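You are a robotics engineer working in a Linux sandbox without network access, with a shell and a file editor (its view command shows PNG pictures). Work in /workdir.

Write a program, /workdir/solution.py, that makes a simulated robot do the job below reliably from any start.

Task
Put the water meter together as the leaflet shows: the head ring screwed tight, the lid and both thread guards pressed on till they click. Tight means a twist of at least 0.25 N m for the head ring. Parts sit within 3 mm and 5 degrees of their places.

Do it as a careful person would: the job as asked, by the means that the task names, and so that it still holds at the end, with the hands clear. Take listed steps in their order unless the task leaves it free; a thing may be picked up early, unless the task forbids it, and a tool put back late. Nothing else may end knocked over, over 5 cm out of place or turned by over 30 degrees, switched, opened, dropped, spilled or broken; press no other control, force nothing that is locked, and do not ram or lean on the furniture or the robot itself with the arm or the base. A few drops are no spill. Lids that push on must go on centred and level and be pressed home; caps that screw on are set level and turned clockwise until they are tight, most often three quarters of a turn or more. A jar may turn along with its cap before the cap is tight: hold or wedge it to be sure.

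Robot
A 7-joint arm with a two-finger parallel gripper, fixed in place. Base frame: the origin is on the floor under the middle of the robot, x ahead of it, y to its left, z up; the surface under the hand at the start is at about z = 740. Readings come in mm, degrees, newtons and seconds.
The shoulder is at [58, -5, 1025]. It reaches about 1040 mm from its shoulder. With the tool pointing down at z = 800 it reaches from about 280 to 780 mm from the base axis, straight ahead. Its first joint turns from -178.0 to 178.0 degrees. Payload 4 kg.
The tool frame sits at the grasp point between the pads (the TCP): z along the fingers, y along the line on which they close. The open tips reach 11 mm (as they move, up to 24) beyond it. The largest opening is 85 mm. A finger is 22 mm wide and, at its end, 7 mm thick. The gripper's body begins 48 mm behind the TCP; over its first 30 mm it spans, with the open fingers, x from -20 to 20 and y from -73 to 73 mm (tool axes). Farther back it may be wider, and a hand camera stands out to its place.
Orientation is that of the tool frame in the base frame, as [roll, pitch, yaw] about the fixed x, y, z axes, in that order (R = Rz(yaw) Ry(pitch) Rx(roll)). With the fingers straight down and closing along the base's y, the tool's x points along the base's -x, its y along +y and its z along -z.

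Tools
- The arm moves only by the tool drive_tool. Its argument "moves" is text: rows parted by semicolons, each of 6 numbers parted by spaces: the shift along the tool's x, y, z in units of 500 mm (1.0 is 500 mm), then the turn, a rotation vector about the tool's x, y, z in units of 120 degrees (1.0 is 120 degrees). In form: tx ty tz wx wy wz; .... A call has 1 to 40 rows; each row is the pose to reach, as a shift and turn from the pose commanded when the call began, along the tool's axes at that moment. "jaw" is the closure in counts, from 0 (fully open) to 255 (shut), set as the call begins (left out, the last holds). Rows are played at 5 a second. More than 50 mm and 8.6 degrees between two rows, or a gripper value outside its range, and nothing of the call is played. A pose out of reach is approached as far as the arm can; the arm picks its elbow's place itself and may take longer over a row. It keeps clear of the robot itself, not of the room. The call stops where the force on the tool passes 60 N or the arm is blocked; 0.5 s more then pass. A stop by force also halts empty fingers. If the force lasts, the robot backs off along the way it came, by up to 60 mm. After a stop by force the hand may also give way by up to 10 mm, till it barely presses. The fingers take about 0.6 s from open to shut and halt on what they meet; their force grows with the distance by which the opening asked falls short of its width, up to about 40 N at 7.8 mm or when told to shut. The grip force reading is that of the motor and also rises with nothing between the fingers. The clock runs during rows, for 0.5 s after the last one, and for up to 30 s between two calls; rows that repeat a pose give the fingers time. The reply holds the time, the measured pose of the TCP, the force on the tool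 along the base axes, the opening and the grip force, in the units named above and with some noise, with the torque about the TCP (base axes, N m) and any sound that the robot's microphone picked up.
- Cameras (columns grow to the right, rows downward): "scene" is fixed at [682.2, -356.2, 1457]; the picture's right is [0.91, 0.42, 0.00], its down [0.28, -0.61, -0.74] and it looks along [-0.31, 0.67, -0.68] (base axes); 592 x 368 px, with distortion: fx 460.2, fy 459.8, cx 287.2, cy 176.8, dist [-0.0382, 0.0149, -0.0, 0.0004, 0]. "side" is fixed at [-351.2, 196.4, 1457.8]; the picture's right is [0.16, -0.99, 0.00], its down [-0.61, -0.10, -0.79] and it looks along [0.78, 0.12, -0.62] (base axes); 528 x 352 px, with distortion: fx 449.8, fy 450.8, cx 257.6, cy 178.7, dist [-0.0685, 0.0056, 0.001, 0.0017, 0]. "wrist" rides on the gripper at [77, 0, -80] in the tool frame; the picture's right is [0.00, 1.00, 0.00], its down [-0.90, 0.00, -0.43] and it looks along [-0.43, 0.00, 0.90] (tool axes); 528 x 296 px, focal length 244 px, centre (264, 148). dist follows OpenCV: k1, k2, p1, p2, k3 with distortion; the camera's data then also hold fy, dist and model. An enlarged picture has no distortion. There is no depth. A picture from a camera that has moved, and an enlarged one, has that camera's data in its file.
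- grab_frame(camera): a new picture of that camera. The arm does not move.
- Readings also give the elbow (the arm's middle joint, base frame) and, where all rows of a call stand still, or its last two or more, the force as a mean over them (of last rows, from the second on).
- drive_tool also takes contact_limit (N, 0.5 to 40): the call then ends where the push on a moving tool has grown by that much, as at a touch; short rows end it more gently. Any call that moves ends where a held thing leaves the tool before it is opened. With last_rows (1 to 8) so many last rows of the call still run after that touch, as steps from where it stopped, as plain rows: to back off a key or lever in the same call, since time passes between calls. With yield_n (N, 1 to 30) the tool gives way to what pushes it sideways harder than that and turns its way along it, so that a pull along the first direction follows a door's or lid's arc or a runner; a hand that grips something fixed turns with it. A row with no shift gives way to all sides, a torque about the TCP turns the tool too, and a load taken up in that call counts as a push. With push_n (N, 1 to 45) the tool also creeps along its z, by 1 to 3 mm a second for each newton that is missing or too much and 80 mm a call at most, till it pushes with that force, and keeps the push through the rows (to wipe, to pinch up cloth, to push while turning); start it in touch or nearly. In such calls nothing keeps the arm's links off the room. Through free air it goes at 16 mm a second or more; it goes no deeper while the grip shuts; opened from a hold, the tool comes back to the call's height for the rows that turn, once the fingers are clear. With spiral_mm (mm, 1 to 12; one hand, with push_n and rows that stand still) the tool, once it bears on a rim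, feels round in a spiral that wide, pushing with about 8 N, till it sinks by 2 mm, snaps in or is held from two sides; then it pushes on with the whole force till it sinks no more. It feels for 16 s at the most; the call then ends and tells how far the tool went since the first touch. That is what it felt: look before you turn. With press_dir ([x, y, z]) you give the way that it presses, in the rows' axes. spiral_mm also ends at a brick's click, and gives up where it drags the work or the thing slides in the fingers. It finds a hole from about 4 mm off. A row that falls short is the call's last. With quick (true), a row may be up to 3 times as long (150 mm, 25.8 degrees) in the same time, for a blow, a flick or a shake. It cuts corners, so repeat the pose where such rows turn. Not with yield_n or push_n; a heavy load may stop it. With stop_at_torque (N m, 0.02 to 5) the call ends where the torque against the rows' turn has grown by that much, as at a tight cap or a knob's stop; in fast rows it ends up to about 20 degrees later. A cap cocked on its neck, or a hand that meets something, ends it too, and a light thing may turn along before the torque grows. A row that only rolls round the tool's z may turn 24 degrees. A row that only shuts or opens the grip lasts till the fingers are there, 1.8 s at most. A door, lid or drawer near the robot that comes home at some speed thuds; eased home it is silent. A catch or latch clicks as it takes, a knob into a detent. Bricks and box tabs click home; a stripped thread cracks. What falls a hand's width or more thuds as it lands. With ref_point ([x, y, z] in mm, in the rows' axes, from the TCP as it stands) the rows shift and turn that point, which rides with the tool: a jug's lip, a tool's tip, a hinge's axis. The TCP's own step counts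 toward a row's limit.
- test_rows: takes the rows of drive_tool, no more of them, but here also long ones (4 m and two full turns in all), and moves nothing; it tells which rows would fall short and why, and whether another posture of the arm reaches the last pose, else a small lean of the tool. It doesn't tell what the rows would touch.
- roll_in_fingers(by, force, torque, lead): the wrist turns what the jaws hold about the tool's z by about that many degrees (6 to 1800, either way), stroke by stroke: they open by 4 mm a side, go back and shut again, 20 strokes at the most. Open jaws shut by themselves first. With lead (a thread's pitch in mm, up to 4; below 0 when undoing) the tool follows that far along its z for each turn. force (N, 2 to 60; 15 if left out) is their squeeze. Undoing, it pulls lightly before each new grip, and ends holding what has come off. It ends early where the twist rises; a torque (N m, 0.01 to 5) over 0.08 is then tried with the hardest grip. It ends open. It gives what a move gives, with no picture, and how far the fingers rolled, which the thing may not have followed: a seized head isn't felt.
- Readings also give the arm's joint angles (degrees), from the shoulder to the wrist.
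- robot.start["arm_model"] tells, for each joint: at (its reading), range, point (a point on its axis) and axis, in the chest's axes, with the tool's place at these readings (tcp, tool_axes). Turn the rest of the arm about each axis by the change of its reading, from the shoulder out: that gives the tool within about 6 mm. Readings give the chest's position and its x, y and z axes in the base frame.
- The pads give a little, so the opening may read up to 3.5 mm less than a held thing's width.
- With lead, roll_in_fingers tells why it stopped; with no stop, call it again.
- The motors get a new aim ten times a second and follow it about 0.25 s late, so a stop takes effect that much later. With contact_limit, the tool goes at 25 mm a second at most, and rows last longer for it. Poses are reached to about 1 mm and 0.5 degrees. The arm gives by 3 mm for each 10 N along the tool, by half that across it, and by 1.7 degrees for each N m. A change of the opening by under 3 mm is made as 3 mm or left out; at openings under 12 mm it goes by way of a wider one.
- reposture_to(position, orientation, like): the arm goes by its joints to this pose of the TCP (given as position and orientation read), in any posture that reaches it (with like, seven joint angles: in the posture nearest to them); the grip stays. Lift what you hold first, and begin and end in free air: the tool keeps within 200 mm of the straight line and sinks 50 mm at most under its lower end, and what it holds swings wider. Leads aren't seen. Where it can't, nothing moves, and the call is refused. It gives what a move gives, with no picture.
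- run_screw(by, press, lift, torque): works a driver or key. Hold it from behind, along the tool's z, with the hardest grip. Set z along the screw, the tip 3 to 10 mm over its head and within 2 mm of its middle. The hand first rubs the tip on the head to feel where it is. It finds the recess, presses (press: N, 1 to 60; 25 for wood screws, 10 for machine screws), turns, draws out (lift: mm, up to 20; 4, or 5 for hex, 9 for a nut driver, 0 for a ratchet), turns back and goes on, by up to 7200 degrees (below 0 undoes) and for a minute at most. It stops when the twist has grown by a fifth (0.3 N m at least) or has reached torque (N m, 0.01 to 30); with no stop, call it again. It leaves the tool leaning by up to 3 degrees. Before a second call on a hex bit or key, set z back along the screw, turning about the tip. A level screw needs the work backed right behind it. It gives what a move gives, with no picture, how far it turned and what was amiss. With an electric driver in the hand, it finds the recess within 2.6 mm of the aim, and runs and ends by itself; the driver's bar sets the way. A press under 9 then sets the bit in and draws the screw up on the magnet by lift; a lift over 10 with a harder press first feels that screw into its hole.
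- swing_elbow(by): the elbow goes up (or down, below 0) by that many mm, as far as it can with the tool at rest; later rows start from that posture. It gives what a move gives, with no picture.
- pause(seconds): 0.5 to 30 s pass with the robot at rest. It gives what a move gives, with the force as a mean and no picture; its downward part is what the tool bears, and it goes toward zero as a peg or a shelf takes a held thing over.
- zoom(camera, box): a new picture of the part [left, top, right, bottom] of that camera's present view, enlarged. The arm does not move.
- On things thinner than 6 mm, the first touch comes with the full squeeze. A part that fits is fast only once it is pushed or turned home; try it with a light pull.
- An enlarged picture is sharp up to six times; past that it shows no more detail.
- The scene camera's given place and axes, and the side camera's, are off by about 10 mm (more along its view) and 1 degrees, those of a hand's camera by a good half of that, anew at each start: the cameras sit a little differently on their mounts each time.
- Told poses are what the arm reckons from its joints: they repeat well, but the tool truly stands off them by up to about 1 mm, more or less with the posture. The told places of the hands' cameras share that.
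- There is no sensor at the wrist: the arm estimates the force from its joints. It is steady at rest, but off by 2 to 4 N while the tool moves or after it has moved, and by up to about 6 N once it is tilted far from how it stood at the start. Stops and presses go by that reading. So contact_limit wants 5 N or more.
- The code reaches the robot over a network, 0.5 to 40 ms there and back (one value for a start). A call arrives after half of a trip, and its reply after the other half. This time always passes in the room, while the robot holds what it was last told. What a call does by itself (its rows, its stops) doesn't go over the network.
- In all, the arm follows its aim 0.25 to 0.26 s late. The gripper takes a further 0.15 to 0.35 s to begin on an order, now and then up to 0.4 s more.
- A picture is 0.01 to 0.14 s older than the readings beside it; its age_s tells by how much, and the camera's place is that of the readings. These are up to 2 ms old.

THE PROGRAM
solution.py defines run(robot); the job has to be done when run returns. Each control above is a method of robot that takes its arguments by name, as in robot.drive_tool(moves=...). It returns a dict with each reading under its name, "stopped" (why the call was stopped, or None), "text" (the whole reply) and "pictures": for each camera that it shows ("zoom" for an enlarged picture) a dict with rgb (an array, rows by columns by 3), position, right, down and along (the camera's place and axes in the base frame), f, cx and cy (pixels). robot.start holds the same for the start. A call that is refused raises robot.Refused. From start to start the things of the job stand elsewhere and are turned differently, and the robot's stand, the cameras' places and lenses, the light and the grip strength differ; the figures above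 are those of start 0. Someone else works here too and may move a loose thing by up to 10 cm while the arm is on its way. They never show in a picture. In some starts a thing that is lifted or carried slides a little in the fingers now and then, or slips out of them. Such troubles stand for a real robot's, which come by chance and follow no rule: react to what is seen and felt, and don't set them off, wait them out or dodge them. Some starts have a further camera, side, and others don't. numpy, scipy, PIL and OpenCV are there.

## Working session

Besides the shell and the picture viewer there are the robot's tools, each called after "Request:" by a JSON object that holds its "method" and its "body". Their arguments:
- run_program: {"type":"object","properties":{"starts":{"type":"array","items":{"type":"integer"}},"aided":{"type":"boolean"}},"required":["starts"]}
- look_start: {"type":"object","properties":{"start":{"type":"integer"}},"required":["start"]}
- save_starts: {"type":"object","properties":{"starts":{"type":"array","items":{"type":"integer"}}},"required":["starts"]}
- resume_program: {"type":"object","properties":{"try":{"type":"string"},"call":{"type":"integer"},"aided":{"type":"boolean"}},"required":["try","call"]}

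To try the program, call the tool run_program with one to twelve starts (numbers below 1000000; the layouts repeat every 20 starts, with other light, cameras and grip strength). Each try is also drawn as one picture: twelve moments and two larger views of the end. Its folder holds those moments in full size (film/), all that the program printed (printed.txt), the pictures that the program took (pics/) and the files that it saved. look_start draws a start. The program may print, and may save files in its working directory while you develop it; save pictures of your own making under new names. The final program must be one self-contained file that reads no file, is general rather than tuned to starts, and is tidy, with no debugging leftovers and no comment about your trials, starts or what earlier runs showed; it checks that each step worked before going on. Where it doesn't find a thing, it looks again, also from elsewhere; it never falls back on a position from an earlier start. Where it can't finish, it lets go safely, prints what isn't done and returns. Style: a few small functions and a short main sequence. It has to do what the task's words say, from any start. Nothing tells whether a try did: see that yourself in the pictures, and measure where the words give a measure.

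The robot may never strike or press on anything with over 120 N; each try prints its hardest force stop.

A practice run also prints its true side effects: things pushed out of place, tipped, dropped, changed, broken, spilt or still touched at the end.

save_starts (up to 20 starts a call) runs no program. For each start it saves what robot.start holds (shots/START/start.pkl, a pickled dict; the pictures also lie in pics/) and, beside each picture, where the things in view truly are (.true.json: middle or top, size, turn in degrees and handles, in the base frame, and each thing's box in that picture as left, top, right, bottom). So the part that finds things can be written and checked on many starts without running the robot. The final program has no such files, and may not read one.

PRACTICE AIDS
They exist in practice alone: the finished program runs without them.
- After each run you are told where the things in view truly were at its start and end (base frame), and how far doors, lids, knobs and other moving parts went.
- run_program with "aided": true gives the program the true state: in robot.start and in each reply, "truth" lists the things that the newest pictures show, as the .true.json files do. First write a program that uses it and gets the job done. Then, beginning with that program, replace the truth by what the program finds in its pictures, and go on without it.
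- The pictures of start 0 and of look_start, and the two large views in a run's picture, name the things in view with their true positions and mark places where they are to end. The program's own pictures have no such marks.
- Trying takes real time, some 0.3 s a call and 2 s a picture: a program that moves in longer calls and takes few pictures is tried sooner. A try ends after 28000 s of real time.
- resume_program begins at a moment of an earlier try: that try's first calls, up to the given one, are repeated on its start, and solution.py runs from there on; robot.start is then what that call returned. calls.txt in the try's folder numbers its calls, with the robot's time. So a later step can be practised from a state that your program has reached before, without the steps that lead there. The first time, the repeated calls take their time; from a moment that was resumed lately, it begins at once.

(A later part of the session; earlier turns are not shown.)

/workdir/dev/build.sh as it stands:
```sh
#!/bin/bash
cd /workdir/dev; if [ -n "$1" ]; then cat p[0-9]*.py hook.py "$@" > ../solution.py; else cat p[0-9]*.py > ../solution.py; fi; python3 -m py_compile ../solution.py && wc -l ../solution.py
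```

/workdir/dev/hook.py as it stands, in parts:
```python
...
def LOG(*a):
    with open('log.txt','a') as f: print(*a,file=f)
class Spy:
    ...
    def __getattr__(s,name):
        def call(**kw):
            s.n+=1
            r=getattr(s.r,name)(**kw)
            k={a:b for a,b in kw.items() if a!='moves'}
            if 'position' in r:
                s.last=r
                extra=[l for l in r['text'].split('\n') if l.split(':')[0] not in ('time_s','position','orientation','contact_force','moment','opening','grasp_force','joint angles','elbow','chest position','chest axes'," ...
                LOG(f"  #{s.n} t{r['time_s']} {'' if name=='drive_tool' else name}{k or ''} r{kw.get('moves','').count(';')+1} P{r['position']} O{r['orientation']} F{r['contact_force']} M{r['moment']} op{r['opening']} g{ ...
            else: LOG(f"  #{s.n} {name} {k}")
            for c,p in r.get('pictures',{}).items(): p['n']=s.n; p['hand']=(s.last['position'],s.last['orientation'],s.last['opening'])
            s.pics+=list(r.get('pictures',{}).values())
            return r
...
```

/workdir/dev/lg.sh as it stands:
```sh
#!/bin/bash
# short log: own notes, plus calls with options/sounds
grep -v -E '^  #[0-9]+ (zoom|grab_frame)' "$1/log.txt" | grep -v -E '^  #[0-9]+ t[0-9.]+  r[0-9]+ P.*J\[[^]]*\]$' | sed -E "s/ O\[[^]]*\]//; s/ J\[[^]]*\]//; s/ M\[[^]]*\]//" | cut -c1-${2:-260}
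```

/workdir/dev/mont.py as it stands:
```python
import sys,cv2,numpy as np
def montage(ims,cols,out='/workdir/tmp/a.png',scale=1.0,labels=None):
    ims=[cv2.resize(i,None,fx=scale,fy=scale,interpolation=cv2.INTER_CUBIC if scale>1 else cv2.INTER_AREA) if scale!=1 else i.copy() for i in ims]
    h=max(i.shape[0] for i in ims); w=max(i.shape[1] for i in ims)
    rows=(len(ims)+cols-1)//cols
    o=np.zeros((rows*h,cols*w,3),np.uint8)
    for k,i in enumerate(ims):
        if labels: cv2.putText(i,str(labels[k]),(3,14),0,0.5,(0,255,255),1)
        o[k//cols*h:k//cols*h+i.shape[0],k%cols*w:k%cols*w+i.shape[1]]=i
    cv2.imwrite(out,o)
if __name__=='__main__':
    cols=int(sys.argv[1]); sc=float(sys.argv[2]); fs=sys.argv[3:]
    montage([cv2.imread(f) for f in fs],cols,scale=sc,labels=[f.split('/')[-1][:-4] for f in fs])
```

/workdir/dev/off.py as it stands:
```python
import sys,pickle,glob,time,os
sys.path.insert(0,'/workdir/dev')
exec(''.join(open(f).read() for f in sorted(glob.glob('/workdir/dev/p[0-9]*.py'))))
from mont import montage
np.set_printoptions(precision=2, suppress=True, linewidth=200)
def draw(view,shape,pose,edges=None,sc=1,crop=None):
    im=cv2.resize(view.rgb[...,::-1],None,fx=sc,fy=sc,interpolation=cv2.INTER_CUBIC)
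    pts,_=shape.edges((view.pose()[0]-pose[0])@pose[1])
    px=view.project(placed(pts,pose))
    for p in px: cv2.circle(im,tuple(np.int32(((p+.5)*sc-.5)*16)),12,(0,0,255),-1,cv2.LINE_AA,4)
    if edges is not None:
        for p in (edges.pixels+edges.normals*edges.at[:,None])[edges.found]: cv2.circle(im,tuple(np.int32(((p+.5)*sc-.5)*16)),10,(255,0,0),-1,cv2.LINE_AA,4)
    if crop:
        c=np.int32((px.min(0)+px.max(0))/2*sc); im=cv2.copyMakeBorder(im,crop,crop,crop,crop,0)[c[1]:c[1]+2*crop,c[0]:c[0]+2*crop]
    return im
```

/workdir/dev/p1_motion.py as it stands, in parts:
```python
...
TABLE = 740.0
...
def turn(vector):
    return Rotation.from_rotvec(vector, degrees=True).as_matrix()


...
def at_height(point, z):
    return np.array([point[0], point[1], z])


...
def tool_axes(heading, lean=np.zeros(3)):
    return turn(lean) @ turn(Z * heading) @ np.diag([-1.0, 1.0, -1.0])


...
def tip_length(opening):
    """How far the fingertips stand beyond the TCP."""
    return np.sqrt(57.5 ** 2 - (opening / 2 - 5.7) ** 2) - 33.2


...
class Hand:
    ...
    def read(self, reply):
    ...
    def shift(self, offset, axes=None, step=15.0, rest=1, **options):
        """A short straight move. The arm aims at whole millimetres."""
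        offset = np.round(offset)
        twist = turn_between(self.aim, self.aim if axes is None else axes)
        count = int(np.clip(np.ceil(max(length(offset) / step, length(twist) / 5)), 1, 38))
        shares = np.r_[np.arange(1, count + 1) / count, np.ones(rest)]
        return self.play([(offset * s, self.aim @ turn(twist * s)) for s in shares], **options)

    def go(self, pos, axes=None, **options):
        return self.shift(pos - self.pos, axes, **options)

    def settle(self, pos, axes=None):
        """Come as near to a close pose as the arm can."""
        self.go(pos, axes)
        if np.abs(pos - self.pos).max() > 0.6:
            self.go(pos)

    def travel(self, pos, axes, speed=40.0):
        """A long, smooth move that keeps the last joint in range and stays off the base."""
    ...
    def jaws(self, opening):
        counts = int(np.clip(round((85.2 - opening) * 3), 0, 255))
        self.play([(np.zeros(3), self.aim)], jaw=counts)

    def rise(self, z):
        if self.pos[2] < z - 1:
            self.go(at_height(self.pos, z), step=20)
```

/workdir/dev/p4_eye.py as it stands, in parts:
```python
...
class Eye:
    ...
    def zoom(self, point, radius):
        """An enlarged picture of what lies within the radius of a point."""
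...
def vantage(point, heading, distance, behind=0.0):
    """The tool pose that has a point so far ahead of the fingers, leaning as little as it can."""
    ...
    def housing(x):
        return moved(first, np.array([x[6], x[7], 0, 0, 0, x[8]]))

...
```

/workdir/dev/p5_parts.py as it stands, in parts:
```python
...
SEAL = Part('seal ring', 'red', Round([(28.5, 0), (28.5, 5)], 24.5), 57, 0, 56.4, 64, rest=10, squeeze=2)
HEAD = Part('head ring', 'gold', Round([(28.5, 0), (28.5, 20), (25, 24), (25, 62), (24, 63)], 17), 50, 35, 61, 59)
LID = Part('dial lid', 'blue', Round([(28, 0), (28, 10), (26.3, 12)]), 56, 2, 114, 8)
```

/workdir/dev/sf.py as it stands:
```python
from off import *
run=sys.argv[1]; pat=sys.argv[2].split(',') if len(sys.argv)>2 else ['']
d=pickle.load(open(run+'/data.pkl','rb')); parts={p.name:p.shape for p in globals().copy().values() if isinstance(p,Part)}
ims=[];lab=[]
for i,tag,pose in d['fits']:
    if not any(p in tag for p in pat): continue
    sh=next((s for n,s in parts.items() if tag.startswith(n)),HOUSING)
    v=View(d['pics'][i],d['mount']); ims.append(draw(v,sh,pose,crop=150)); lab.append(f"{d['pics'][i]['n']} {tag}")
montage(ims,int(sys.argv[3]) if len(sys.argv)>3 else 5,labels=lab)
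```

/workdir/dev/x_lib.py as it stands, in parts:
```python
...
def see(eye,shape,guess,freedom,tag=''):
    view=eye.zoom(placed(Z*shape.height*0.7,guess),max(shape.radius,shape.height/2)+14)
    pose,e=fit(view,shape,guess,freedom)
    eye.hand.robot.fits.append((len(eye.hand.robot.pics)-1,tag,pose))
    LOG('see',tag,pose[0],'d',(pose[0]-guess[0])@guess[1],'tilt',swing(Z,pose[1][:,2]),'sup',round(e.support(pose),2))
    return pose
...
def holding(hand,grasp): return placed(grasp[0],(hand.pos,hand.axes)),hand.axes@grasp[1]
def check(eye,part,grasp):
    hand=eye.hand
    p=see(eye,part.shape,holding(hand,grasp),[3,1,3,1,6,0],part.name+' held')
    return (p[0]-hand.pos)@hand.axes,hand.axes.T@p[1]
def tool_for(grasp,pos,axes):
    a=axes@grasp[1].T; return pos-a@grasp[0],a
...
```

```bash
cd /workdir; dev/lg.sh runs/014_start0; python3 dev/mont.py 3 1 $(ls runs/014_start0/pics/*zoom.png | tail -9)
```

```text
  #2 t162.1 {'jaw': 52} r1 P[452.3, 325.1, 920.3] F[0.1, 0.4, -3.1] op67.7 g0.0 mean force: [0.13, 0.3, -3.12]
see seal ring loose [490.72 158.46 750.88] d [ 0.02 -0.84  0.88] tilt [-0.  0.  0.] sup 0.65
  #6 t172.1 {'contact_limit': 8} r5 P[490.6, 158.9, 767.2] F[0.0, 0.9, -2.8] op67.7 g0.0
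  #7 t173.3 {'jaw': 97} r1 P[490.7, 159.0, 767.2] F[0.1, 1.1, -2.9] op53.2 g0.3 mean force: [0.08, 1.01, -2.76]
  #16 t184.9 pause{'seconds': 4} r1 P[490.2, 158.8, 787.2] F[-0.8, 1.2, -3.7] op52.9 g0.0 mean force: [-0.69, 1.22, -3.78]
  #18 t189.5 pause{'seconds': 4} r1 P[490.2, 158.9, 787.2] F[-0.7, 1.1, -3.7] op52.9 g0.1 mean force: [-0.68, 1.18, -3.71]
  #21 t194.2 {'jaw': 52} r1 P[489.7, 158.2, 774.2] F[0.2, 1.7, -2.0] op67.7 g0.1 mean force: [0.15, 1.7, -1.92]
  #23 t197.1 {'jaw': 196} r1 P[490.3, 158.5, 807.1] F[-0.2, 1.4, -3.2] op19.6 g0.1 mean force: [-0.17, 1.39, -3.21]
  #25 t200.1 {'contact_limit': 8} r3 P[509.3, 140.4, 773.4] F[0.2, 0.9, -2.2] op19.6 g0.1
  #26 t201.2 {'jaw': 255} r1 P[509.5, 140.3, 774.4] F[0.2, 1.3, -2.6] op6.0 g38.7 mean force: [0.22, 1.18, -2.51]
  #30 t207.0 pause{'seconds': 4} r1 P[508.6, 140.7, 799.0] F[1.7, 2.6, -3.3] op6.0 g38.0 mean force: [1.63, 2.61, -3.32]
```

View /workdir/tmp/a.png

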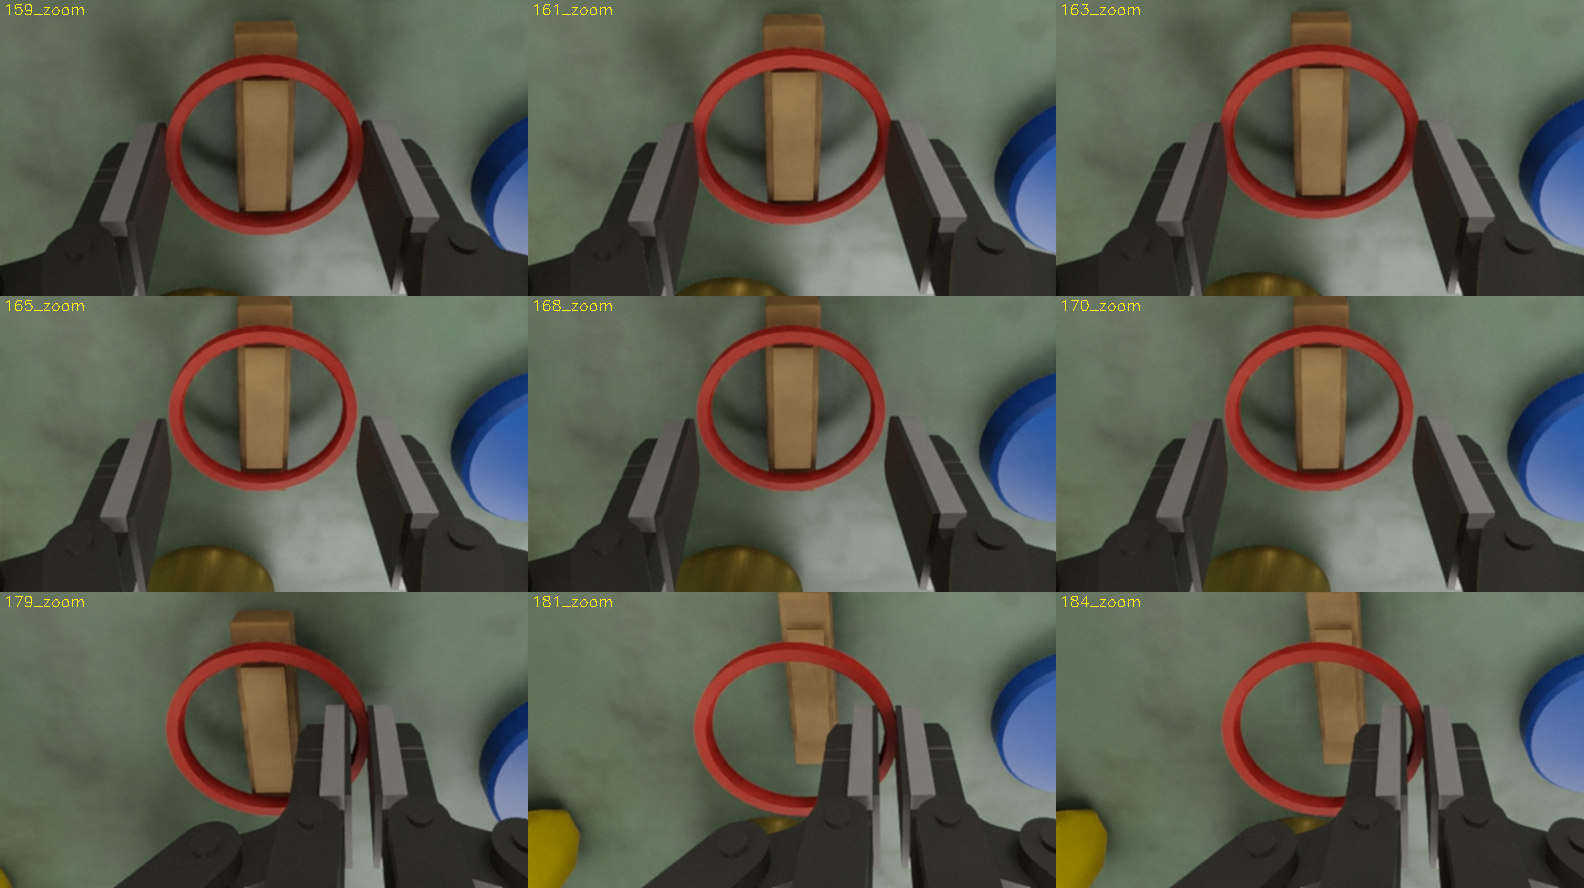

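```bash
cd /workdir; python3 dev/mont.py 6 0.5 runs/002_start0/pics/*zoom.png; ls runs/002_start0/pics runs/003_start1/* | tr '\n' ' '
```

```text
runs/002_start0/pics: 000_scene.json 000_scene.png 000_side.json 000_side.png 000_wrist.json 000_wrist.png 001_zoom.json 001_zoom.png 002_zoom.json 002_zoom.png 003_zoom.json 003_zoom.png 004_zoom.json 004_zoom.png 005_zoom.json 005_zoom.png 006_zoom.json 006_zoom.png 007_zoom.json 007_zoom.png 008_zoom.json 008_zoom.png 009_zoom.json 009_zoom.png 010_zoom.json 010_zoom.png 011_zoom.json 011_zoom.png  runs/003_start1/pics: 000_scene.json 000_scene.png 000_side.json 000_side.png 000_wrist.json 000_wrist.png 
```

View /workdir/tmp/a.png

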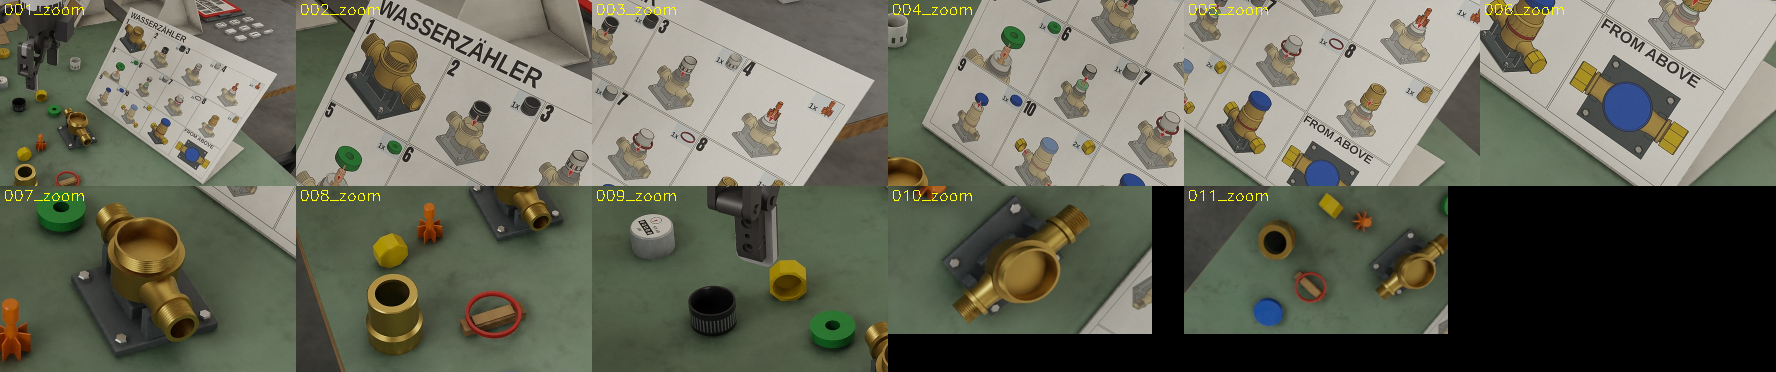

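```bash
cd /workdir; python3 dev/mont.py 2 1.4 runs/002_start0/pics/00[5]_zoom.png runs/002_start0/pics/008_zoom.png
```

```text
(no output)
```

View /workdir/tmp/a.png

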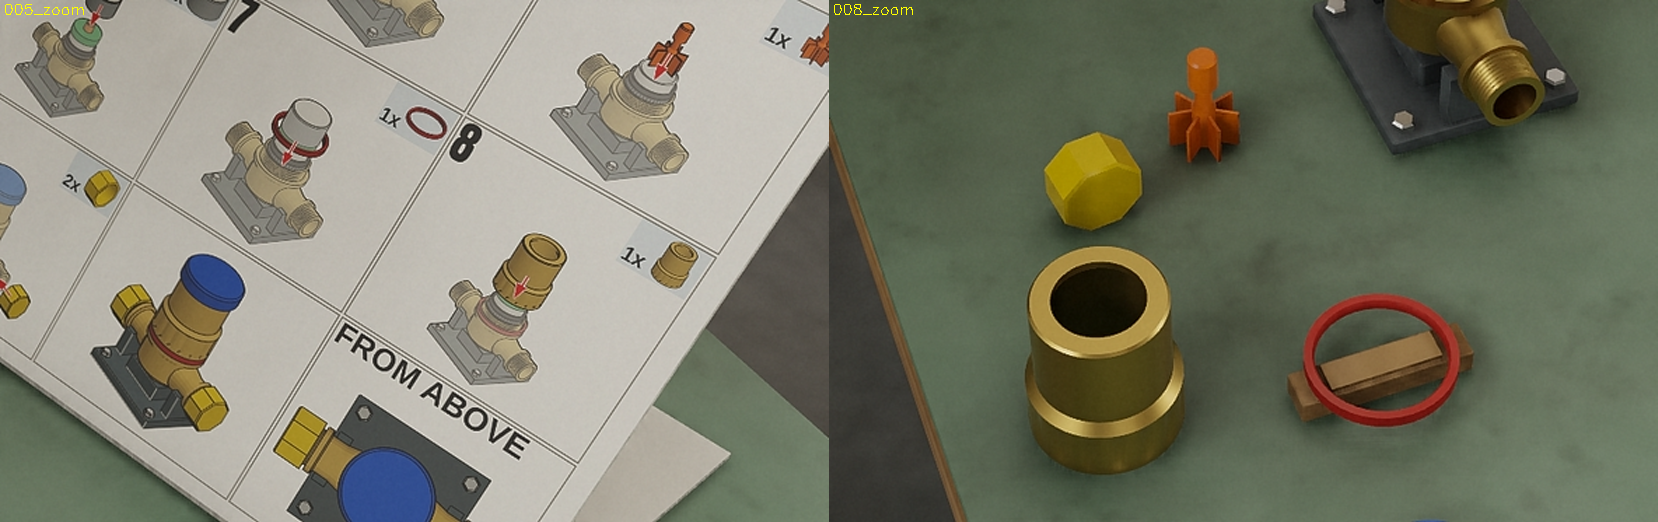

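```bash
cd /workdir/dev; sed -i 's/            for c,p in r.get/            if "truth" in r: s.truth=r["truth"]\n            for c,p in r.get/' hook.py; cat > x_2.py <<'E'
def st(robot,eye,name='seal ring'):
    eye.zoom(eye.hand.pos-Z*15,45)
    t=[t for t in robot.truth if t['name']==name][0]
    return np.array(t['centre'],float),t['tilt'],t['yaw'],t['foot_top_z']
def exp(robot,hand,eye,housing):
    foot=np.array([490.7,159.3,750]); axes=tool_axes(225)
    hand.jaws(68)
    hand.travel(at_height(foot,920),axes); hand.go(foot+60*Z)
    for w,depth,pitch in ((51,8,0),(49,8,0),(47,8,0),(54,8,0),(54,-5.5,30),(52,-3,30),(53,-3,0),(50,0,0)):
        c=st(robot,eye)[0]; foot=at_height(c,750)
        ax=axes@turn(Y*pitch); pos=foot-Z*depth-ax[:,2]*tip_length(w)
        hand.go(pos+20*Z,ax); hand.go(pos); hand.jaws(w); a=st(robot,eye)
        hand.shift(Z*16,step=4); b=st(robot,eye); robot.pause(seconds=5); c=st(robot,eye)
        LOG('R',w,depth,pitch,a,b,c)
        hand.shift(-Z*(c[0][2]-752),step=4); hand.jaws(68); hand.shift(Z*30)
E
./build.sh x_lib.py x_2.py
```

```text
691 ../solution.py
```

Request:
{"method": "resume_program", "body": {"try": "010_start0", "call": 125, "aided": true}}

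```text
start 0: the program ran to its end; ended at 282 s after 100 calls; force stops 0; side effects: none; picture: runs/015_start0/film.png
truly, at the start (base frame, mm): sieve basket middle [250.0, 366.0, 752.0], turned 73.0 degrees; measuring cup middle [326.0, 639.0, 755.0], turned -177.0 degrees; impeller middle [380.0, 243.0, 763.0], turned 166.0 degrees; bearing plate middle [356.0, 390.0, 747.0], turned 27.0 degrees; dial register middle [145.0, 442.0, 752.0], turned 141.0 degrees; seal ring middle [491.0, 159.0, 752.0], turned -45.0 degrees; head ring middle [405.0, 106.0, 771.0], turned 14.0 degrees; dial lid middle [544.0, 77.0, 746.0], turned 64.0 degrees; thread guard middle [294.0, 429.0, 756.0], turned -127.0 degrees; thread guard middle [357.0, 191.0, 756.0], turned -102.0 degrees; leaflet middle [653.0, 472.0, 873.0], turned -27.0 degrees
truly, at the end (base frame, mm): sieve basket middle [452.0, 325.0, 804.0], turned 117.0 degrees; measuring cup middle [452.0, 326.0, 810.0], turned -144.0 degrees; impeller middle [362.0, 307.0, 763.0], turned 166.0 degrees; bearing plate middle [451.0, 325.0, 828.0], turned 42.0 degrees; dial register middle [452.0, 324.0, 847.0], turned 166.0 degrees; seal ring middle [492.0, 161.0, 752.0], turned -45.0 degrees; head ring middle [405.0, 106.0, 771.0], turned 14.0 degrees; dial lid middle [544.0, 77.0, 746.0], turned 64.0 degrees; thread guard middle [294.0, 429.0, 756.0], turned -127.0 degrees; thread guard middle [357.0, 191.0, 756.0], turned -102.0 degrees; leaflet middle [653.0, 472.0, 873.0], turned -27.0 degrees; scrap tray middle [760.0, -53.0, 754.0], turned -45.0 degrees
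```

```bash
cd /workdir; grep -E "^R|Error|line" runs/015_start0/log.txt | sed 's/array//g'; grep -E "jaw': (9|1)" runs/015_start0/log.txt | grep -o "op[0-9.]* g[0-9.]*" | tr '\n' ';'
```

```text
R 51 8 0 (([492., 159., 752.]), 0, -45.0, [750.0, 755.0]) (([492., 160., 758.]), 0, -45.0, [755.0, 761.0]) (([492., 160., 752.]), 0, -45.0, [750.0, 755.0])
R 49 8 0 (([491., 160., 753.]), 0, -45.0, [750.0, 755.0]) (([491., 161., 753.]), 1, -45.0, [750.0, 756.0]) (([491., 161., 752.]), 0, -45.0, [750.0, 755.0])
R 47 8 0 (([491., 161., 752.]), 0, -45.0, [750.0, 755.0]) (([492., 160., 752.]), 0, -45.0, [750.0, 755.0]) (([492., 160., 752.]), 0, -45.0, [750.0, 755.0])
R 54 8 0 (([492., 160., 753.]), 0, -45.0, [750.0, 755.0]) (([493., 160., 752.]), 0, -45.0, [750.0, 755.0]) (([493., 160., 752.]), 0, -45.0, [750.0, 755.0])
R 54 -5.5 30 (([493., 160., 753.]), 0, -45.0, [750.0, 755.0]) (([494., 160., 769.]), 0, -45.0, [766.0, 772.0]) (([493., 160., 769.]), 0, -45.0, [766.0, 771.0])
R 52 -3 30 (([493., 161., 752.]), 0, -45.0, [750.0, 755.0]) (([492., 161., 752.]), 0, -45.0, [750.0, 755.0]) (([492., 161., 752.]), 0, -45.0, [750.0, 755.0])
R 53 -3 0 (([492., 161., 753.]), 0, -45.0, [750.0, 755.0]) (([492., 161., 752.]), 0, -45.0, [750.0, 755.0]) (([492., 161., 752.]), 0, -45.0, [750.0, 755.0])
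R 50 0 0 (([492., 161., 752.]), 0, -45.0, [750.0, 755.0]) (([492., 161., 752.]), 0, -45.0, [750.0, 755.0]) (([492., 161., 752.]), 0, -45.0, [750.0, 755.0])
op51.2 g0.6;op48.8 g0.0;op47.3 g0.3;op54.1 g0.6;op54.1 g0.2;op52.0 g0.4;op52.9 g0.2;op50.3 g0.7;
```

```bash
cd /workdir/dev; cat > x_2.py <<'E'
def st(robot,eye,name,at):
    eye.zoom(at,45)
    t=[t for t in robot.truth if t['name']==name]
    LOG('T',name,[(t['centre'],t['tilt'],t['yaw'],t['foot_top_z']) for t in t])
def exp(robot,hand,eye,housing):
    foot=np.array([490.7,159.3,750]); axes=tool_axes(225); top=TABLE+120
    hand.jaws(16)
    pos=foot+Z*(tip_length(6)-0)+axes[:,1]*25.2
    hand.travel(at_height(pos,920),axes); hand.go(pos+30*Z)
    hand.go(pos,contact_limit=8); hand.jaws(0)
    grasp=((foot-hand.pos)@hand.axes,hand.axes.T@turn(Z*225))
    hand.shift(Z*(top+15-750))
    H=housing[1]
    hand.travel(*tool_for(grasp,at_height(housing[0],top+15),H),speed=25)
    grasp=check(eye,SEAL,grasp); LOG('grasp',grasp[0])
    hand.settle(*tool_for(grasp,at_height(housing[0],top+1.5),H))
    grasp=check(eye,SEAL,grasp); LOG('off',holding(hand,grasp)[0]-housing[0])
    hand.jaws(16)
    hand.shift(Z*15)
    hand.go(at_height(housing[0],top+30)-H[:,0]*40); hand.jaws(85)
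    st(robot,eye,'seal ring',housing[0]+60*Z)
    see(eye,SEAL.shape,(housing[0]+Z*SEAL.seat,H),[2,2,6,8,8,0],'seal ring set')
E
./build.sh x_lib.py x_2.py
```

```text
698 ../solution.py
```

Request:
{"method": "resume_program", "body": {"try": "010_start0", "call": 125, "aided": true}}

```text
start 0: the program ran to its end; ended at 187 s after 18 calls; force stops 0; side effects: none; picture: runs/016_start0/film.png
truly, at the start (base frame, mm): sieve basket middle [250.0, 366.0, 752.0], turned 73.0 degrees; measuring cup middle [326.0, 639.0, 755.0], turned -177.0 degrees; impeller middle [380.0, 243.0, 763.0], turned 166.0 degrees; bearing plate middle [356.0, 390.0, 747.0], turned 27.0 degrees; dial register middle [145.0, 442.0, 752.0], turned 141.0 degrees; seal ring middle [491.0, 159.0, 752.0], turned -45.0 degrees; head ring middle [405.0, 106.0, 771.0], turned 14.0 degrees; dial lid middle [544.0, 77.0, 746.0], turned 64.0 degrees; thread guard middle [294.0, 429.0, 756.0], turned -127.0 degrees; thread guard middle [357.0, 191.0, 756.0], turned -102.0 degrees; leaflet middle [653.0, 472.0, 873.0], turned -27.0 degrees
truly, at the end (base frame, mm): sieve basket middle [452.0, 326.0, 804.0], turned 117.0 degrees; measuring cup middle [452.0, 325.0, 810.0], turned -144.0 degrees; impeller middle [362.0, 307.0, 763.0], turned 166.0 degrees; bearing plate middle [452.0, 325.0, 828.0], turned 42.0 degrees; dial register middle [452.0, 324.0, 847.0], turned 166.0 degrees; seal ring middle [452.0, 325.0, 798.0], turned 47.0 degrees; head ring middle [405.0, 106.0, 771.0], turned 14.0 degrees; dial lid middle [544.0, 77.0, 746.0], turned 64.0 degrees; thread guard middle [294.0, 429.0, 756.0], turned -127.0 degrees; thread guard middle [357.0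, 191.0, 756.0], turned -102.0 degrees; leaflet middle [653.0, 472.0, 873.0], turned -27.0 degrees
```

```bash
cd /workdir; dev/lg.sh runs/016_start0 200; cd dev; python3 sf.py ../runs/016_start0; tail -12 ../runs/016_start0/calls.txt | tr '\n' ';'
```

```text
  #2 t162.3 {'jaw': 208} r1 P[452.3, 325.1, 920.4] F[0.2, 0.4, -3.2] op15.6 g0.0 mean force: [0.13, 0.3, -3.13]
  #5 t171.3 {'contact_limit': 8} r3 P[509.1, 141.5, 774.9] F[0.9, 0.4, -1.1] op15.6 g0.0
  #6 t172.4 {'jaw': 255} r1 P[509.1, 141.4, 774.9] F[1.0, 0.4, -1.0] op6.0 g38.1 mean force: [0.97, 0.4, -1.05]
see seal ring held [452.69 324.76 874.25] d [-0.16 -0.23  0.26] tilt [-1.45 -0.59  0.  ] sup 0.54
grasp [ -0.33 -25.94  24.6 ]
see seal ring held [452.61 325.82 860.38] d [-0.02  0.33 -0.14] tilt [ 0.2   0.18 -0.  ] sup 0.55
off [  0.47   1.22 120.38]
  #13 t182.6 {'jaw': 208} r1 P[470.9, 343.5, 885.4] F[-0.5, 1.2, -2.6] op16.0 g0.0 mean force: [-0.5, 1.15, -2.59]
  #16 t186.6 {'jaw': 1} r1 P[424.5, 351.8, 890.4] F[-1.5, 1.4, -2.5] op85.2 g0.1 mean force: [-1.17, 1.2, -2.48]
T seal ring [([452.0, 325.0, 798.0], 0, 47.0, [796.0, 801.0])]
see seal ring set [452.18 323.58 795.97] d [ 0.75 -0.69 -0.43] tilt [-0.85  0.06  0.  ] sup 0.58
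132 174.9 s drive_tool;133 179.5 s drive_tool;134 179.5 s zoom;135 180.5 s drive_tool;136 181.4 s drive_tool;137 181.5 s zoom;138 182.6 s drive_tool;139 183.6 s drive_tool;140 185.1 s drive_tool;141 186.6 s drive_tool;142 186.7 s zoom;143 186.7 s zoom;
```

View /workdir/tmp/a.png

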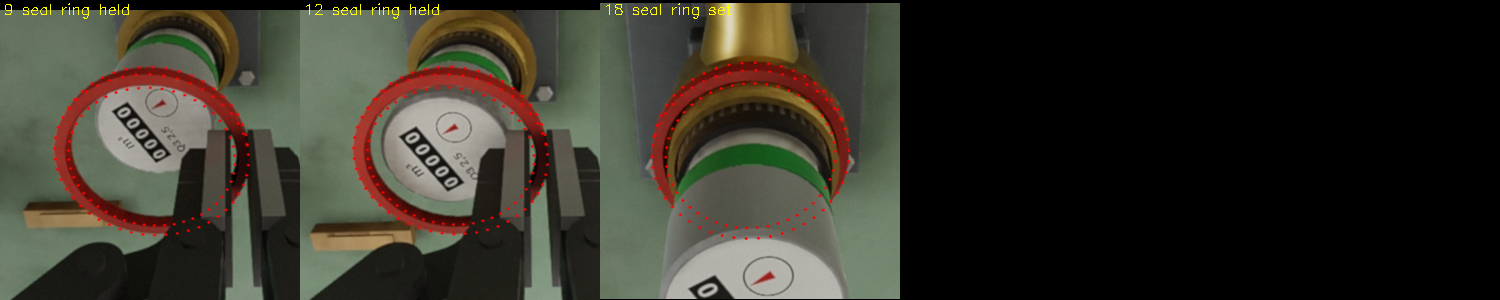

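```bash
cd /workdir/dev; cat >> x_lib.py <<'E'
def st(robot,eye,name,at):
    eye.zoom(at,45)
    t=[t for t in robot.truth if t['name']==name]
    LOG('T',name,[(t['centre'],t['tilt'],t['yaw'],t['foot_top_z']) for t in t])
def grab(eye,part,foot,heading,top):
    hand=eye.hand; axes=tool_axes(heading); pos=foot+Z*(part.grip+tip_length(part.width))
    hand.rise(top+45); hand.jaws(part.width+14)
    hand.travel(at_height(pos,max(top+45,pos[2]+80)),axes); hand.go(pos+70*Z)
    pose=see(eye,part.shape,(foot,np.eye(3)),[4,4,2,0,0,0],part.name+' loose')
    pos[:2]=pose[0][:2]
    hand.go(pos+30*Z); hand.go(pos,contact_limit=8)
    grasp=((at_height(pose[0],foot[2])-hand.pos)@hand.axes*[1,0,1],hand.axes.T@turn(Z*heading))
    hand.jaws(part.width-part.squeeze)
    hand.shift(Z*(top+20-foot[2]),step=15)
    return grasp
E
cat > x_2.py <<'E'
def exp(robot,hand,eye,housing):
    top=TABLE+120; H=housing[1]
    grasp=grab(eye,HEAD,np.array([405,106,TABLE]),135,top)
    hand.travel(*tool_for(grasp,at_height(housing[0],top+10),H),speed=25)
    grasp=check(eye,HEAD,grasp)
    seat=at_height(housing[0],TABLE+HEAD.seat)
    pos,axes=tool_for(grasp,seat,H)
    hand.settle(pos+Z*64,axes); LOG('off',holding(hand,grasp)[0]-seat)
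    hand.shift(-Z*64,contact_limit=6,step=3); LOG('depth',holding(hand,grasp)[0]-seat)
    st(robot,eye,'head ring',seat+20*Z)
    for k in range(3):
        hand.read(robot.roll_in_fingers(by=720,force=20,torque=0.35,lead=2))
        st(robot,eye,'head ring',seat+20*Z)
        if 'twist' in hand.reply['text']: break
    hand.jaws(85); hand.shift(Z*60)
    see(eye,HEAD.shape,(seat,H),[2,2,6,3,3,0],'head ring set')
E
./build.sh x_lib.py x_2.py
```

```text
707 ../solution.py
```

Request:
{"method": "resume_program", "body": {"try": "016_start0", "call": 143, "aided": true}}

```text
start 0: the program ran to its end; ended at 317 s after 24 calls; force stops 0; side effects: none; picture: runs/017_start0/film.png
truly, at the start (base frame, mm): sieve basket middle [250.0, 366.0, 752.0], turned 73.0 degrees; measuring cup middle [326.0, 639.0, 755.0], turned -177.0 degrees; impeller middle [380.0, 243.0, 763.0], turned 166.0 degrees; bearing plate middle [356.0, 390.0, 747.0], turned 27.0 degrees; dial register middle [145.0, 442.0, 752.0], turned 141.0 degrees; seal ring middle [491.0, 159.0, 752.0], turned -45.0 degrees; head ring middle [405.0, 106.0, 771.0], turned 14.0 degrees; dial lid middle [544.0, 77.0, 746.0], turned 64.0 degrees; thread guard middle [294.0, 429.0, 756.0], turned -127.0 degrees; thread guard middle [357.0, 191.0, 756.0], turned -102.0 degrees; leaflet middle [653.0, 472.0, 873.0], turned -27.0 degrees
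truly, at the end (base frame, mm): sieve basket middle [452.0, 326.0, 804.0], turned 118.0 degrees; measuring cup middle [452.0, 326.0, 810.0], turned -144.0 degrees; impeller middle [362.0, 307.0, 763.0], turned 166.0 degrees; bearing plate middle [451.0, 325.0, 828.0], turned 42.0 degrees; dial register middle [452.0, 325.0, 847.0], turned 166.0 degrees; seal ring middle [456.0, 258.0, 747.0], turned -30.0 degrees; head ring middle [452.0, 325.0, 832.0], turned -166.0 degrees; dial lid middle [544.0, 77.0, 746.0], turned 64.0 degrees; thread guard middle [294.0, 429.0, 756.0], turned -127.0 degrees; thread guard middle [357.0, 191.0, 756.0], turned -102.0 degrees; leaflet middle [653.0, 472.0, 873.0], turned -27.0 degrees
```

```bash
cd /workdir; dev/lg.sh runs/017_start0 600; grep roll_in runs/017_start0/log.txt | cut -c1-250; cd dev; python3 sf.py ../runs/017_start0; tail -12 ../runs/017_start0/calls.txt | tr '\n' ';'
```

```text
  #3 t188.6 {'jaw': 64} r1 P[424.4, 351.3, 905.4] F[0.8, 0.9, -1.5] op63.9 g0.1 mean force: [0.75, 0.89, -1.51]
see head ring loose [404.37 105.81 740.3 ] d [-0.63 -0.19  0.3 ] tilt [ 0.  0. -0.] sup 0.75
  #9 t201.9 {'contact_limit': 8} r3 P[404.3, 105.3, 796.2] F[-0.9, 1.8, -2.7] op63.9 g0.1
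  #10 t203.3 {'jaw': 115} r1 P[404.6, 105.6, 796.3] F[-0.6, 1.8, -2.7] op50.0 g19.8 mean force: [-0.53, 1.91, -2.58]
see head ring held [452.67 324.78 870.31] d [-0.1   0.09  0.41] tilt [-0.03 -0.06  0.  ] sup 0.79
off [ 0.43  0.18 64.51]
  #16 t220.7 {'contact_limit': 6} r23 P[452.3, 324.6, 862.9] F[-0.2, -0.3, -2.6] op50.0 g20.2 stopped in row 22: the force on the tool changed by as much as was asked; the commanded pose now lies on the row's line, as far along as the tool got
depth [ 0.23 -0.22  6.11]
T head ring [([452.0, 325.0, 838.0], 0, -166.0, [807.0, 870.0])]
  #18 t272.1 roll_in_fingers{'by': 720, 'force': 20, 'torque': 0.35, 'lead': 2} r1 P[453.0, 324.7, 860.4] F[-0.1, 1.3, -2.7] op74.5 g0.1 mean force: [-0.19, 1.2, -2.72] fingers rolled: 720.0 strokes: 5
T head ring [([452.0, 325.0, 834.0], 0, -167.0, [803.0, 866.0])]
  #20 t314.2 roll_in_fingers{'by': 720, 'force': 20, 'torque': 0.35, 'lead': 2} r1 P[452.5, 325.2, 859.6] F[-0.4, 0.7, -2.9] op75.1 g0.0 mean force: [-0.65, 0.46, -2.71] fingers rolled: 339.0 strokes: 5 stopped: the twist at the wrist rose to the torque asked for
T head ring [([452.0, 325.0, 832.0], 0, -166.0, [801.0, 864.0])]
  #22 t315.4 {'jaw': 1} r1 P[452.5, 325.2, 859.6] F[-0.4, 0.6, -3.0] op85.2 g0.0 mean force: [-0.4, 0.66, -2.95]
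see head ring set [452.06 324.36 801.66] d [ 0.11 -0.23  0.66] tilt [-0.25  0.14  0.  ] sup 0.79
  #18 t272.1 roll_in_fingers{'by': 720, 'force': 20, 'torque': 0.35, 'lead': 2} r1 P[453.0, 324.7, 860.4] O[179.2, 0.5, -45.9] F[-0.1, 1.3, -2.7] M[-0.18, -0.13, 0.1] op74.5 g0.1 J[48, 38, 15, 88, -12, 56, -76] mean force: [-0.19, 1.2, -2.72] fingers
  #20 t314.2 roll_in_fingers{'by': 720, 'force': 20, 'torque': 0.35, 'lead': 2} r1 P[452.5, 325.2, 859.6] O[179.6, 1.2, 7.6] F[-0.4, 0.7, -2.9] M[0.06, -0.09, -0.12] op75.1 g0.0 J[39, 38, 0, 88, 0, 55, -31] mean force: [-0.65, 0.46, -2.71] fingers ro
156 214.7 s drive_tool;157 214.7 s zoom;158 215.7 s drive_tool;159 220.7 s drive_tool;160 220.7 s zoom;161 272.1 s roll_in_fingers;162 272.1 s zoom;163 314.2 s roll_in_fingers;164 314.3 s zoom;165 315.4 s drive_tool;166 316.9 s drive_tool;167 317.0 s zoom;
```

View /workdir/tmp/a.png

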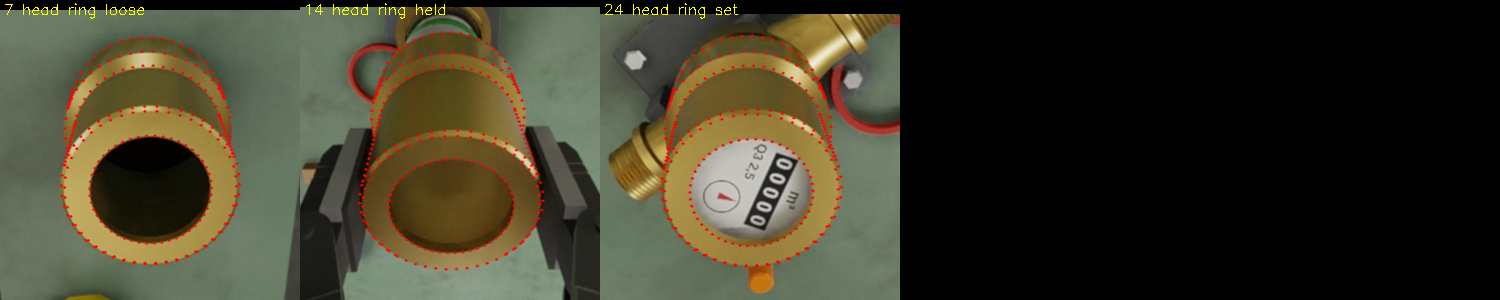

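```bash
cd /workdir/dev; cat > x_2.py <<'E'
def exp(robot,hand,eye,housing):
    top=TABLE+124; H=housing[1]
    grasp=grab(eye,LID,np.array([544,77,TABLE]),-45,top)
    hand.travel(*tool_for(grasp,at_height(housing[0],top+15),H),speed=25)
    grasp=check(eye,LID,grasp)
    seat=at_height(housing[0],TABLE+LID.seat)
    pos,axes=tool_for(grasp,seat,H)
    hand.settle(pos+Z*14,axes); LOG('off',holding(hand,grasp)[0]-seat)
    hand.shift(-Z*14,contact_limit=6,step=3); LOG('depth',holding(hand,grasp)[0]-seat)
    st(robot,eye,'dial lid',seat)
    hand.jaws(70); hand.shift(Z*25); hand.jaws(0)
    st(robot,eye,'dial lid',seat)
    hand.go(at_height(housing[0],top+12+24+3))
    hand.shift(-Z*6,contact_limit=6,step=2)
    for k in range(6):
        hand.shift(-Z*3,step=1)
        st(robot,eye,'dial lid',seat)
        if hand.force[2]>40: break
    hand.shift(Z*60); hand.jaws(85)
    see(eye,LID.shape,(seat,H),[2,2,6,3,3,0],'dial lid set')
    for g,h in (((294,429),-127),((357,191),-102)):
        for k in (0,180):
            hand.travel(*vantage(np.array([*g,756.]),h+k+90,130)); hand.go(vantage(np.array([*g,756.]),h+k+90,80)[0]); eye.zoom(np.array([*g,756.]),32); hand.shift(Z*70)
E
./build.sh x_lib.py x_2.py
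```

```text
714 ../solution.py
```

Request:
{"method": "resume_program", "body": {"try": "017_start0", "call": 167, "aided": true}}

```text
start 0: the program ran to its end; ended at 402 s after 55 calls; force stops 0; side effects: none; picture: runs/018_start0/film.png
truly, at the start (base frame, mm): sieve basket middle [250.0, 366.0, 752.0], turned 73.0 degrees; measuring cup middle [326.0, 639.0, 755.0], turned -177.0 degrees; impeller middle [380.0, 243.0, 763.0], turned 166.0 degrees; bearing plate middle [356.0, 390.0, 747.0], turned 27.0 degrees; dial register middle [145.0, 442.0, 752.0], turned 141.0 degrees; seal ring middle [491.0, 159.0, 752.0], turned -45.0 degrees; head ring middle [405.0, 106.0, 771.0], turned 14.0 degrees; dial lid middle [544.0, 77.0, 746.0], turned 64.0 degrees; thread guard middle [294.0, 429.0, 756.0], turned -127.0 degrees; thread guard middle [357.0, 191.0, 756.0], turned -102.0 degrees; leaflet middle [653.0, 472.0, 873.0], turned -27.0 degrees
truly, at the end (base frame, mm): sieve basket middle [452.0, 326.0, 804.0], turned 118.0 degrees; measuring cup middle [452.0, 326.0, 810.0], turned -144.0 degrees; impeller middle [362.0, 307.0, 763.0], turned 166.0 degrees; bearing plate middle [452.0, 325.0, 828.0], turned 42.0 degrees; dial register middle [452.0, 325.0, 847.0], turned 166.0 degrees; seal ring middle [456.0, 258.0, 747.0], turned -30.0 degrees; head ring middle [452.0, 325.0, 832.0], turned -168.0 degrees; dial lid middle [452.0, 325.0, 865.0], turned 64.0 degrees; thread guard middle [294.0, 429.0, 756.0], turned -127.0 degrees; thread guard middle [357.0, 191.0, 756.0], turned -102.0 degrees; leaflet middle [653.0, 472.0, 873.0], turned -27.0 degrees
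truly, parts that move: brown mailer right inner wall turns from 90 (shut) to 0 (open) degrees: 0 at the start, 0 to 0 on the way, 0 at the end; brown mailer right wall top turns from 90 (shut) to 0 (open) degrees: 0 at the start, 0 to 0 on the way, 0 at the end
```

```bash
cd /workdir; dev/lg.sh runs/018_start0 300; grep -E -A45 "^depth" runs/018_start0/log.txt | grep -E " r4 " | cut -c1-160;  python3 dev/mont.py 3 1 $(ls runs/018_start0/pics/*zoom.png | tail -6); tail -32 runs/018_start0/calls.txt | tr '\n' ';'
```

```text
  #2 t318.9 {'jaw': 46} r1 P[452.2, 324.3, 923.3] F[-0.7, 2.3, -2.5] op69.5 g0.0 mean force: [-0.58, 2.3, -2.49]
see dial lid loose [542.93  77.27 741.77] d [-1.07  0.27  1.77] tilt [ 0. -0.  0.] sup 0.9
  #7 t330.1 {'contact_limit': 8} r3 P[542.6, 77.1, 761.8] F[1.6, 1.7, -1.4] op69.5 g0.1
  #8 t331.5 {'jaw': 97} r1 P[542.6, 77.1, 762.0] F[1.5, 1.7, -1.4] op56.4 g19.5 mean force: [1.52, 1.67, -1.29]
see dial lid held [450.87 323.78 879.35] d [0.19 0.07 0.65] tilt [-0.03  0.03  0.  ] sup 0.87
off [-0.07  0.78 13.85]
  #14 t341.8 {'contact_limit': 6} r6 P[452.3, 325.5, 880.4] F[-1.3, -0.1, -0.3] op56.4 g19.1 stopped in row 5: the force on the tool changed by as much as was asked; the commanded pose now lies on the row's line, as far along as the tool got
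depth [0.43 0.68 5.25]
T dial lid [([453.0, 326.0, 865.0], 0, 64.0, [859.0, 871.0])]
  #16 t342.9 {'jaw': 46} r1 P[452.3, 325.5, 880.4] F[-1.2, 0.1, -0.8] op69.5 g0.3 mean force: [-1.29, 0.04, -0.68]
  #18 t345.6 {'jaw': 255} r1 P[451.6, 325.4, 905.5] F[-1.0, 1.4, -1.5] op0.0 g28.7 mean force: [-1.1, 1.51, -1.45]
T dial lid [([453.0, 326.0, 865.0], 0, 64.0, [859.0, 871.0])]
  #21 t347.9 {'contact_limit': 6} r4 P[453.3, 324.5, 897.1] F[-0.9, 1.6, -1.6] op0.0 g27.8
T dial lid [([453.0, 326.0, 865.0], 0, 64.0, [859.0, 871.0])]
T dial lid [([452.0, 326.0, 865.0], 0, 64.0, [859.0, 871.0])]
T dial lid [([453.0, 326.0, 864.0], 0, 64.0, [858.0, 870.0])]
T dial lid [([453.0, 326.0, 864.0], 0, 64.0, [858.0, 870.0])]
T dial lid [([453.0, 326.0, 864.0], 0, 64.0, [858.0, 870.0])]
T dial lid [([453.0, 326.0, 864.0], 0, 64.0, [858.0, 870.0])]
  #35 t359.2 {'jaw': 1} r1 P[452.9, 324.7, 939.5] F[0.2, 1.5, -2.8] op84.8 g0.1 mean force: [0.26, 1.5, -2.8]
see dial lid set [451.6  325.19 859.89] d [-0.79  0.03  5.89] tilt [ 0.15  0.57 -0.  ] sup 0.84
  #21 t347.9 {'contact_limit': 6} r4 P[453.3, 324.5, 897.1] O[-179.9, 0.0, 135.0] F[-0.9, 1.6, -1.6] M[-0.06, -0.07, 0.14] op0.0 g27.8 J[22, 38, -29, 85, 20, 61
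  #22 t349.2  r4 P[453.5, 324.7, 894.4] O[-179.9, 0.0, 135.0] F[-0.7, 1.0, -0.9] M[0.02, -0.06, 0.17] op0.0 g28.3 J[22, 39, -29, 86, 20, 61, 79]
  #24 t350.6  r4 P[453.2, 324.8, 893.2] O[-180.0, 0.0, 135.0] F[-1.2, 1.4, 3.3] M[-0.13, -0.09, 0.1] op0.0 g29.9 J[22, 39, -29, 86, 20, 61, 79]
  #26 t352.0  r4 P[453.4, 324.8, 893.1] O[179.9, 0.0, 135.0] F[-2.0, 0.2, 8.4] M[-0.15, -0.06, 0.1] op0.0 g29.4 J[22, 39, -29, 86, 20, 61, 79]
  #28 t353.4  r4 P[453.5, 324.7, 893.1] O[179.9, 0.0, 135.0] F[-3.1, -0.8, 13.5] M[-0.16, -0.03, 0.09] op0.0 g29.7 J[22, 39, -29, 86, 20, 60, 79]
  #30 t354.8  r4 P[453.4, 324.7, 893.0] O[179.7, 0.1, 135.0] F[-2.7, -0.9, 18.2] M[-0.18, -0.02, 0.11] op0.0 g29.9 J[22, 39, -29, 86, 20, 60, 79]
  #32 t356.1  r4 P[453.4, 324.7, 892.8] O[179.6, 0.2, 135.0] F[-3.9, -2.0, 23.1] M[-0.22, 0.01, 0.11] op0.0 g29.7 J[22, 39, -29, 86, 20, 60, 79]
191 350.6 s drive_tool;192 350.7 s zoom;193 352.0 s drive_tool;194 352.0 s zoom;195 353.4 s drive_tool;196 353.4 s zoom;197 354.8 s drive_tool;198 354.8 s zoom;199 356.1 s drive_tool;200 356.2 s zoom;201 357.7 s drive_tool;202 359.2 s drive_tool;203 359.3 s zoom;204 361.9 s drive_tool;205 363.4 s drive_tool;206 363.4 s zoom;207 365.2 s drive_tool;208 369.7 s drive_tool;209 374.0 s drive_tool;210 375.5 s drive_tool;211 375.6 s zoom;212 377.3 s drive_tool;213 382.2 s drive_tool;214 387.0 s drive_tool;215 388.5 s drive_tool;216 388.5 s zoom;217 390.3 s drive_tool;218 394.6 s drive_tool;219 398.9 s drive_tool;220 400.5 s drive_tool;221 400.5 s zoom;222 402.2 s drive_tool;
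```

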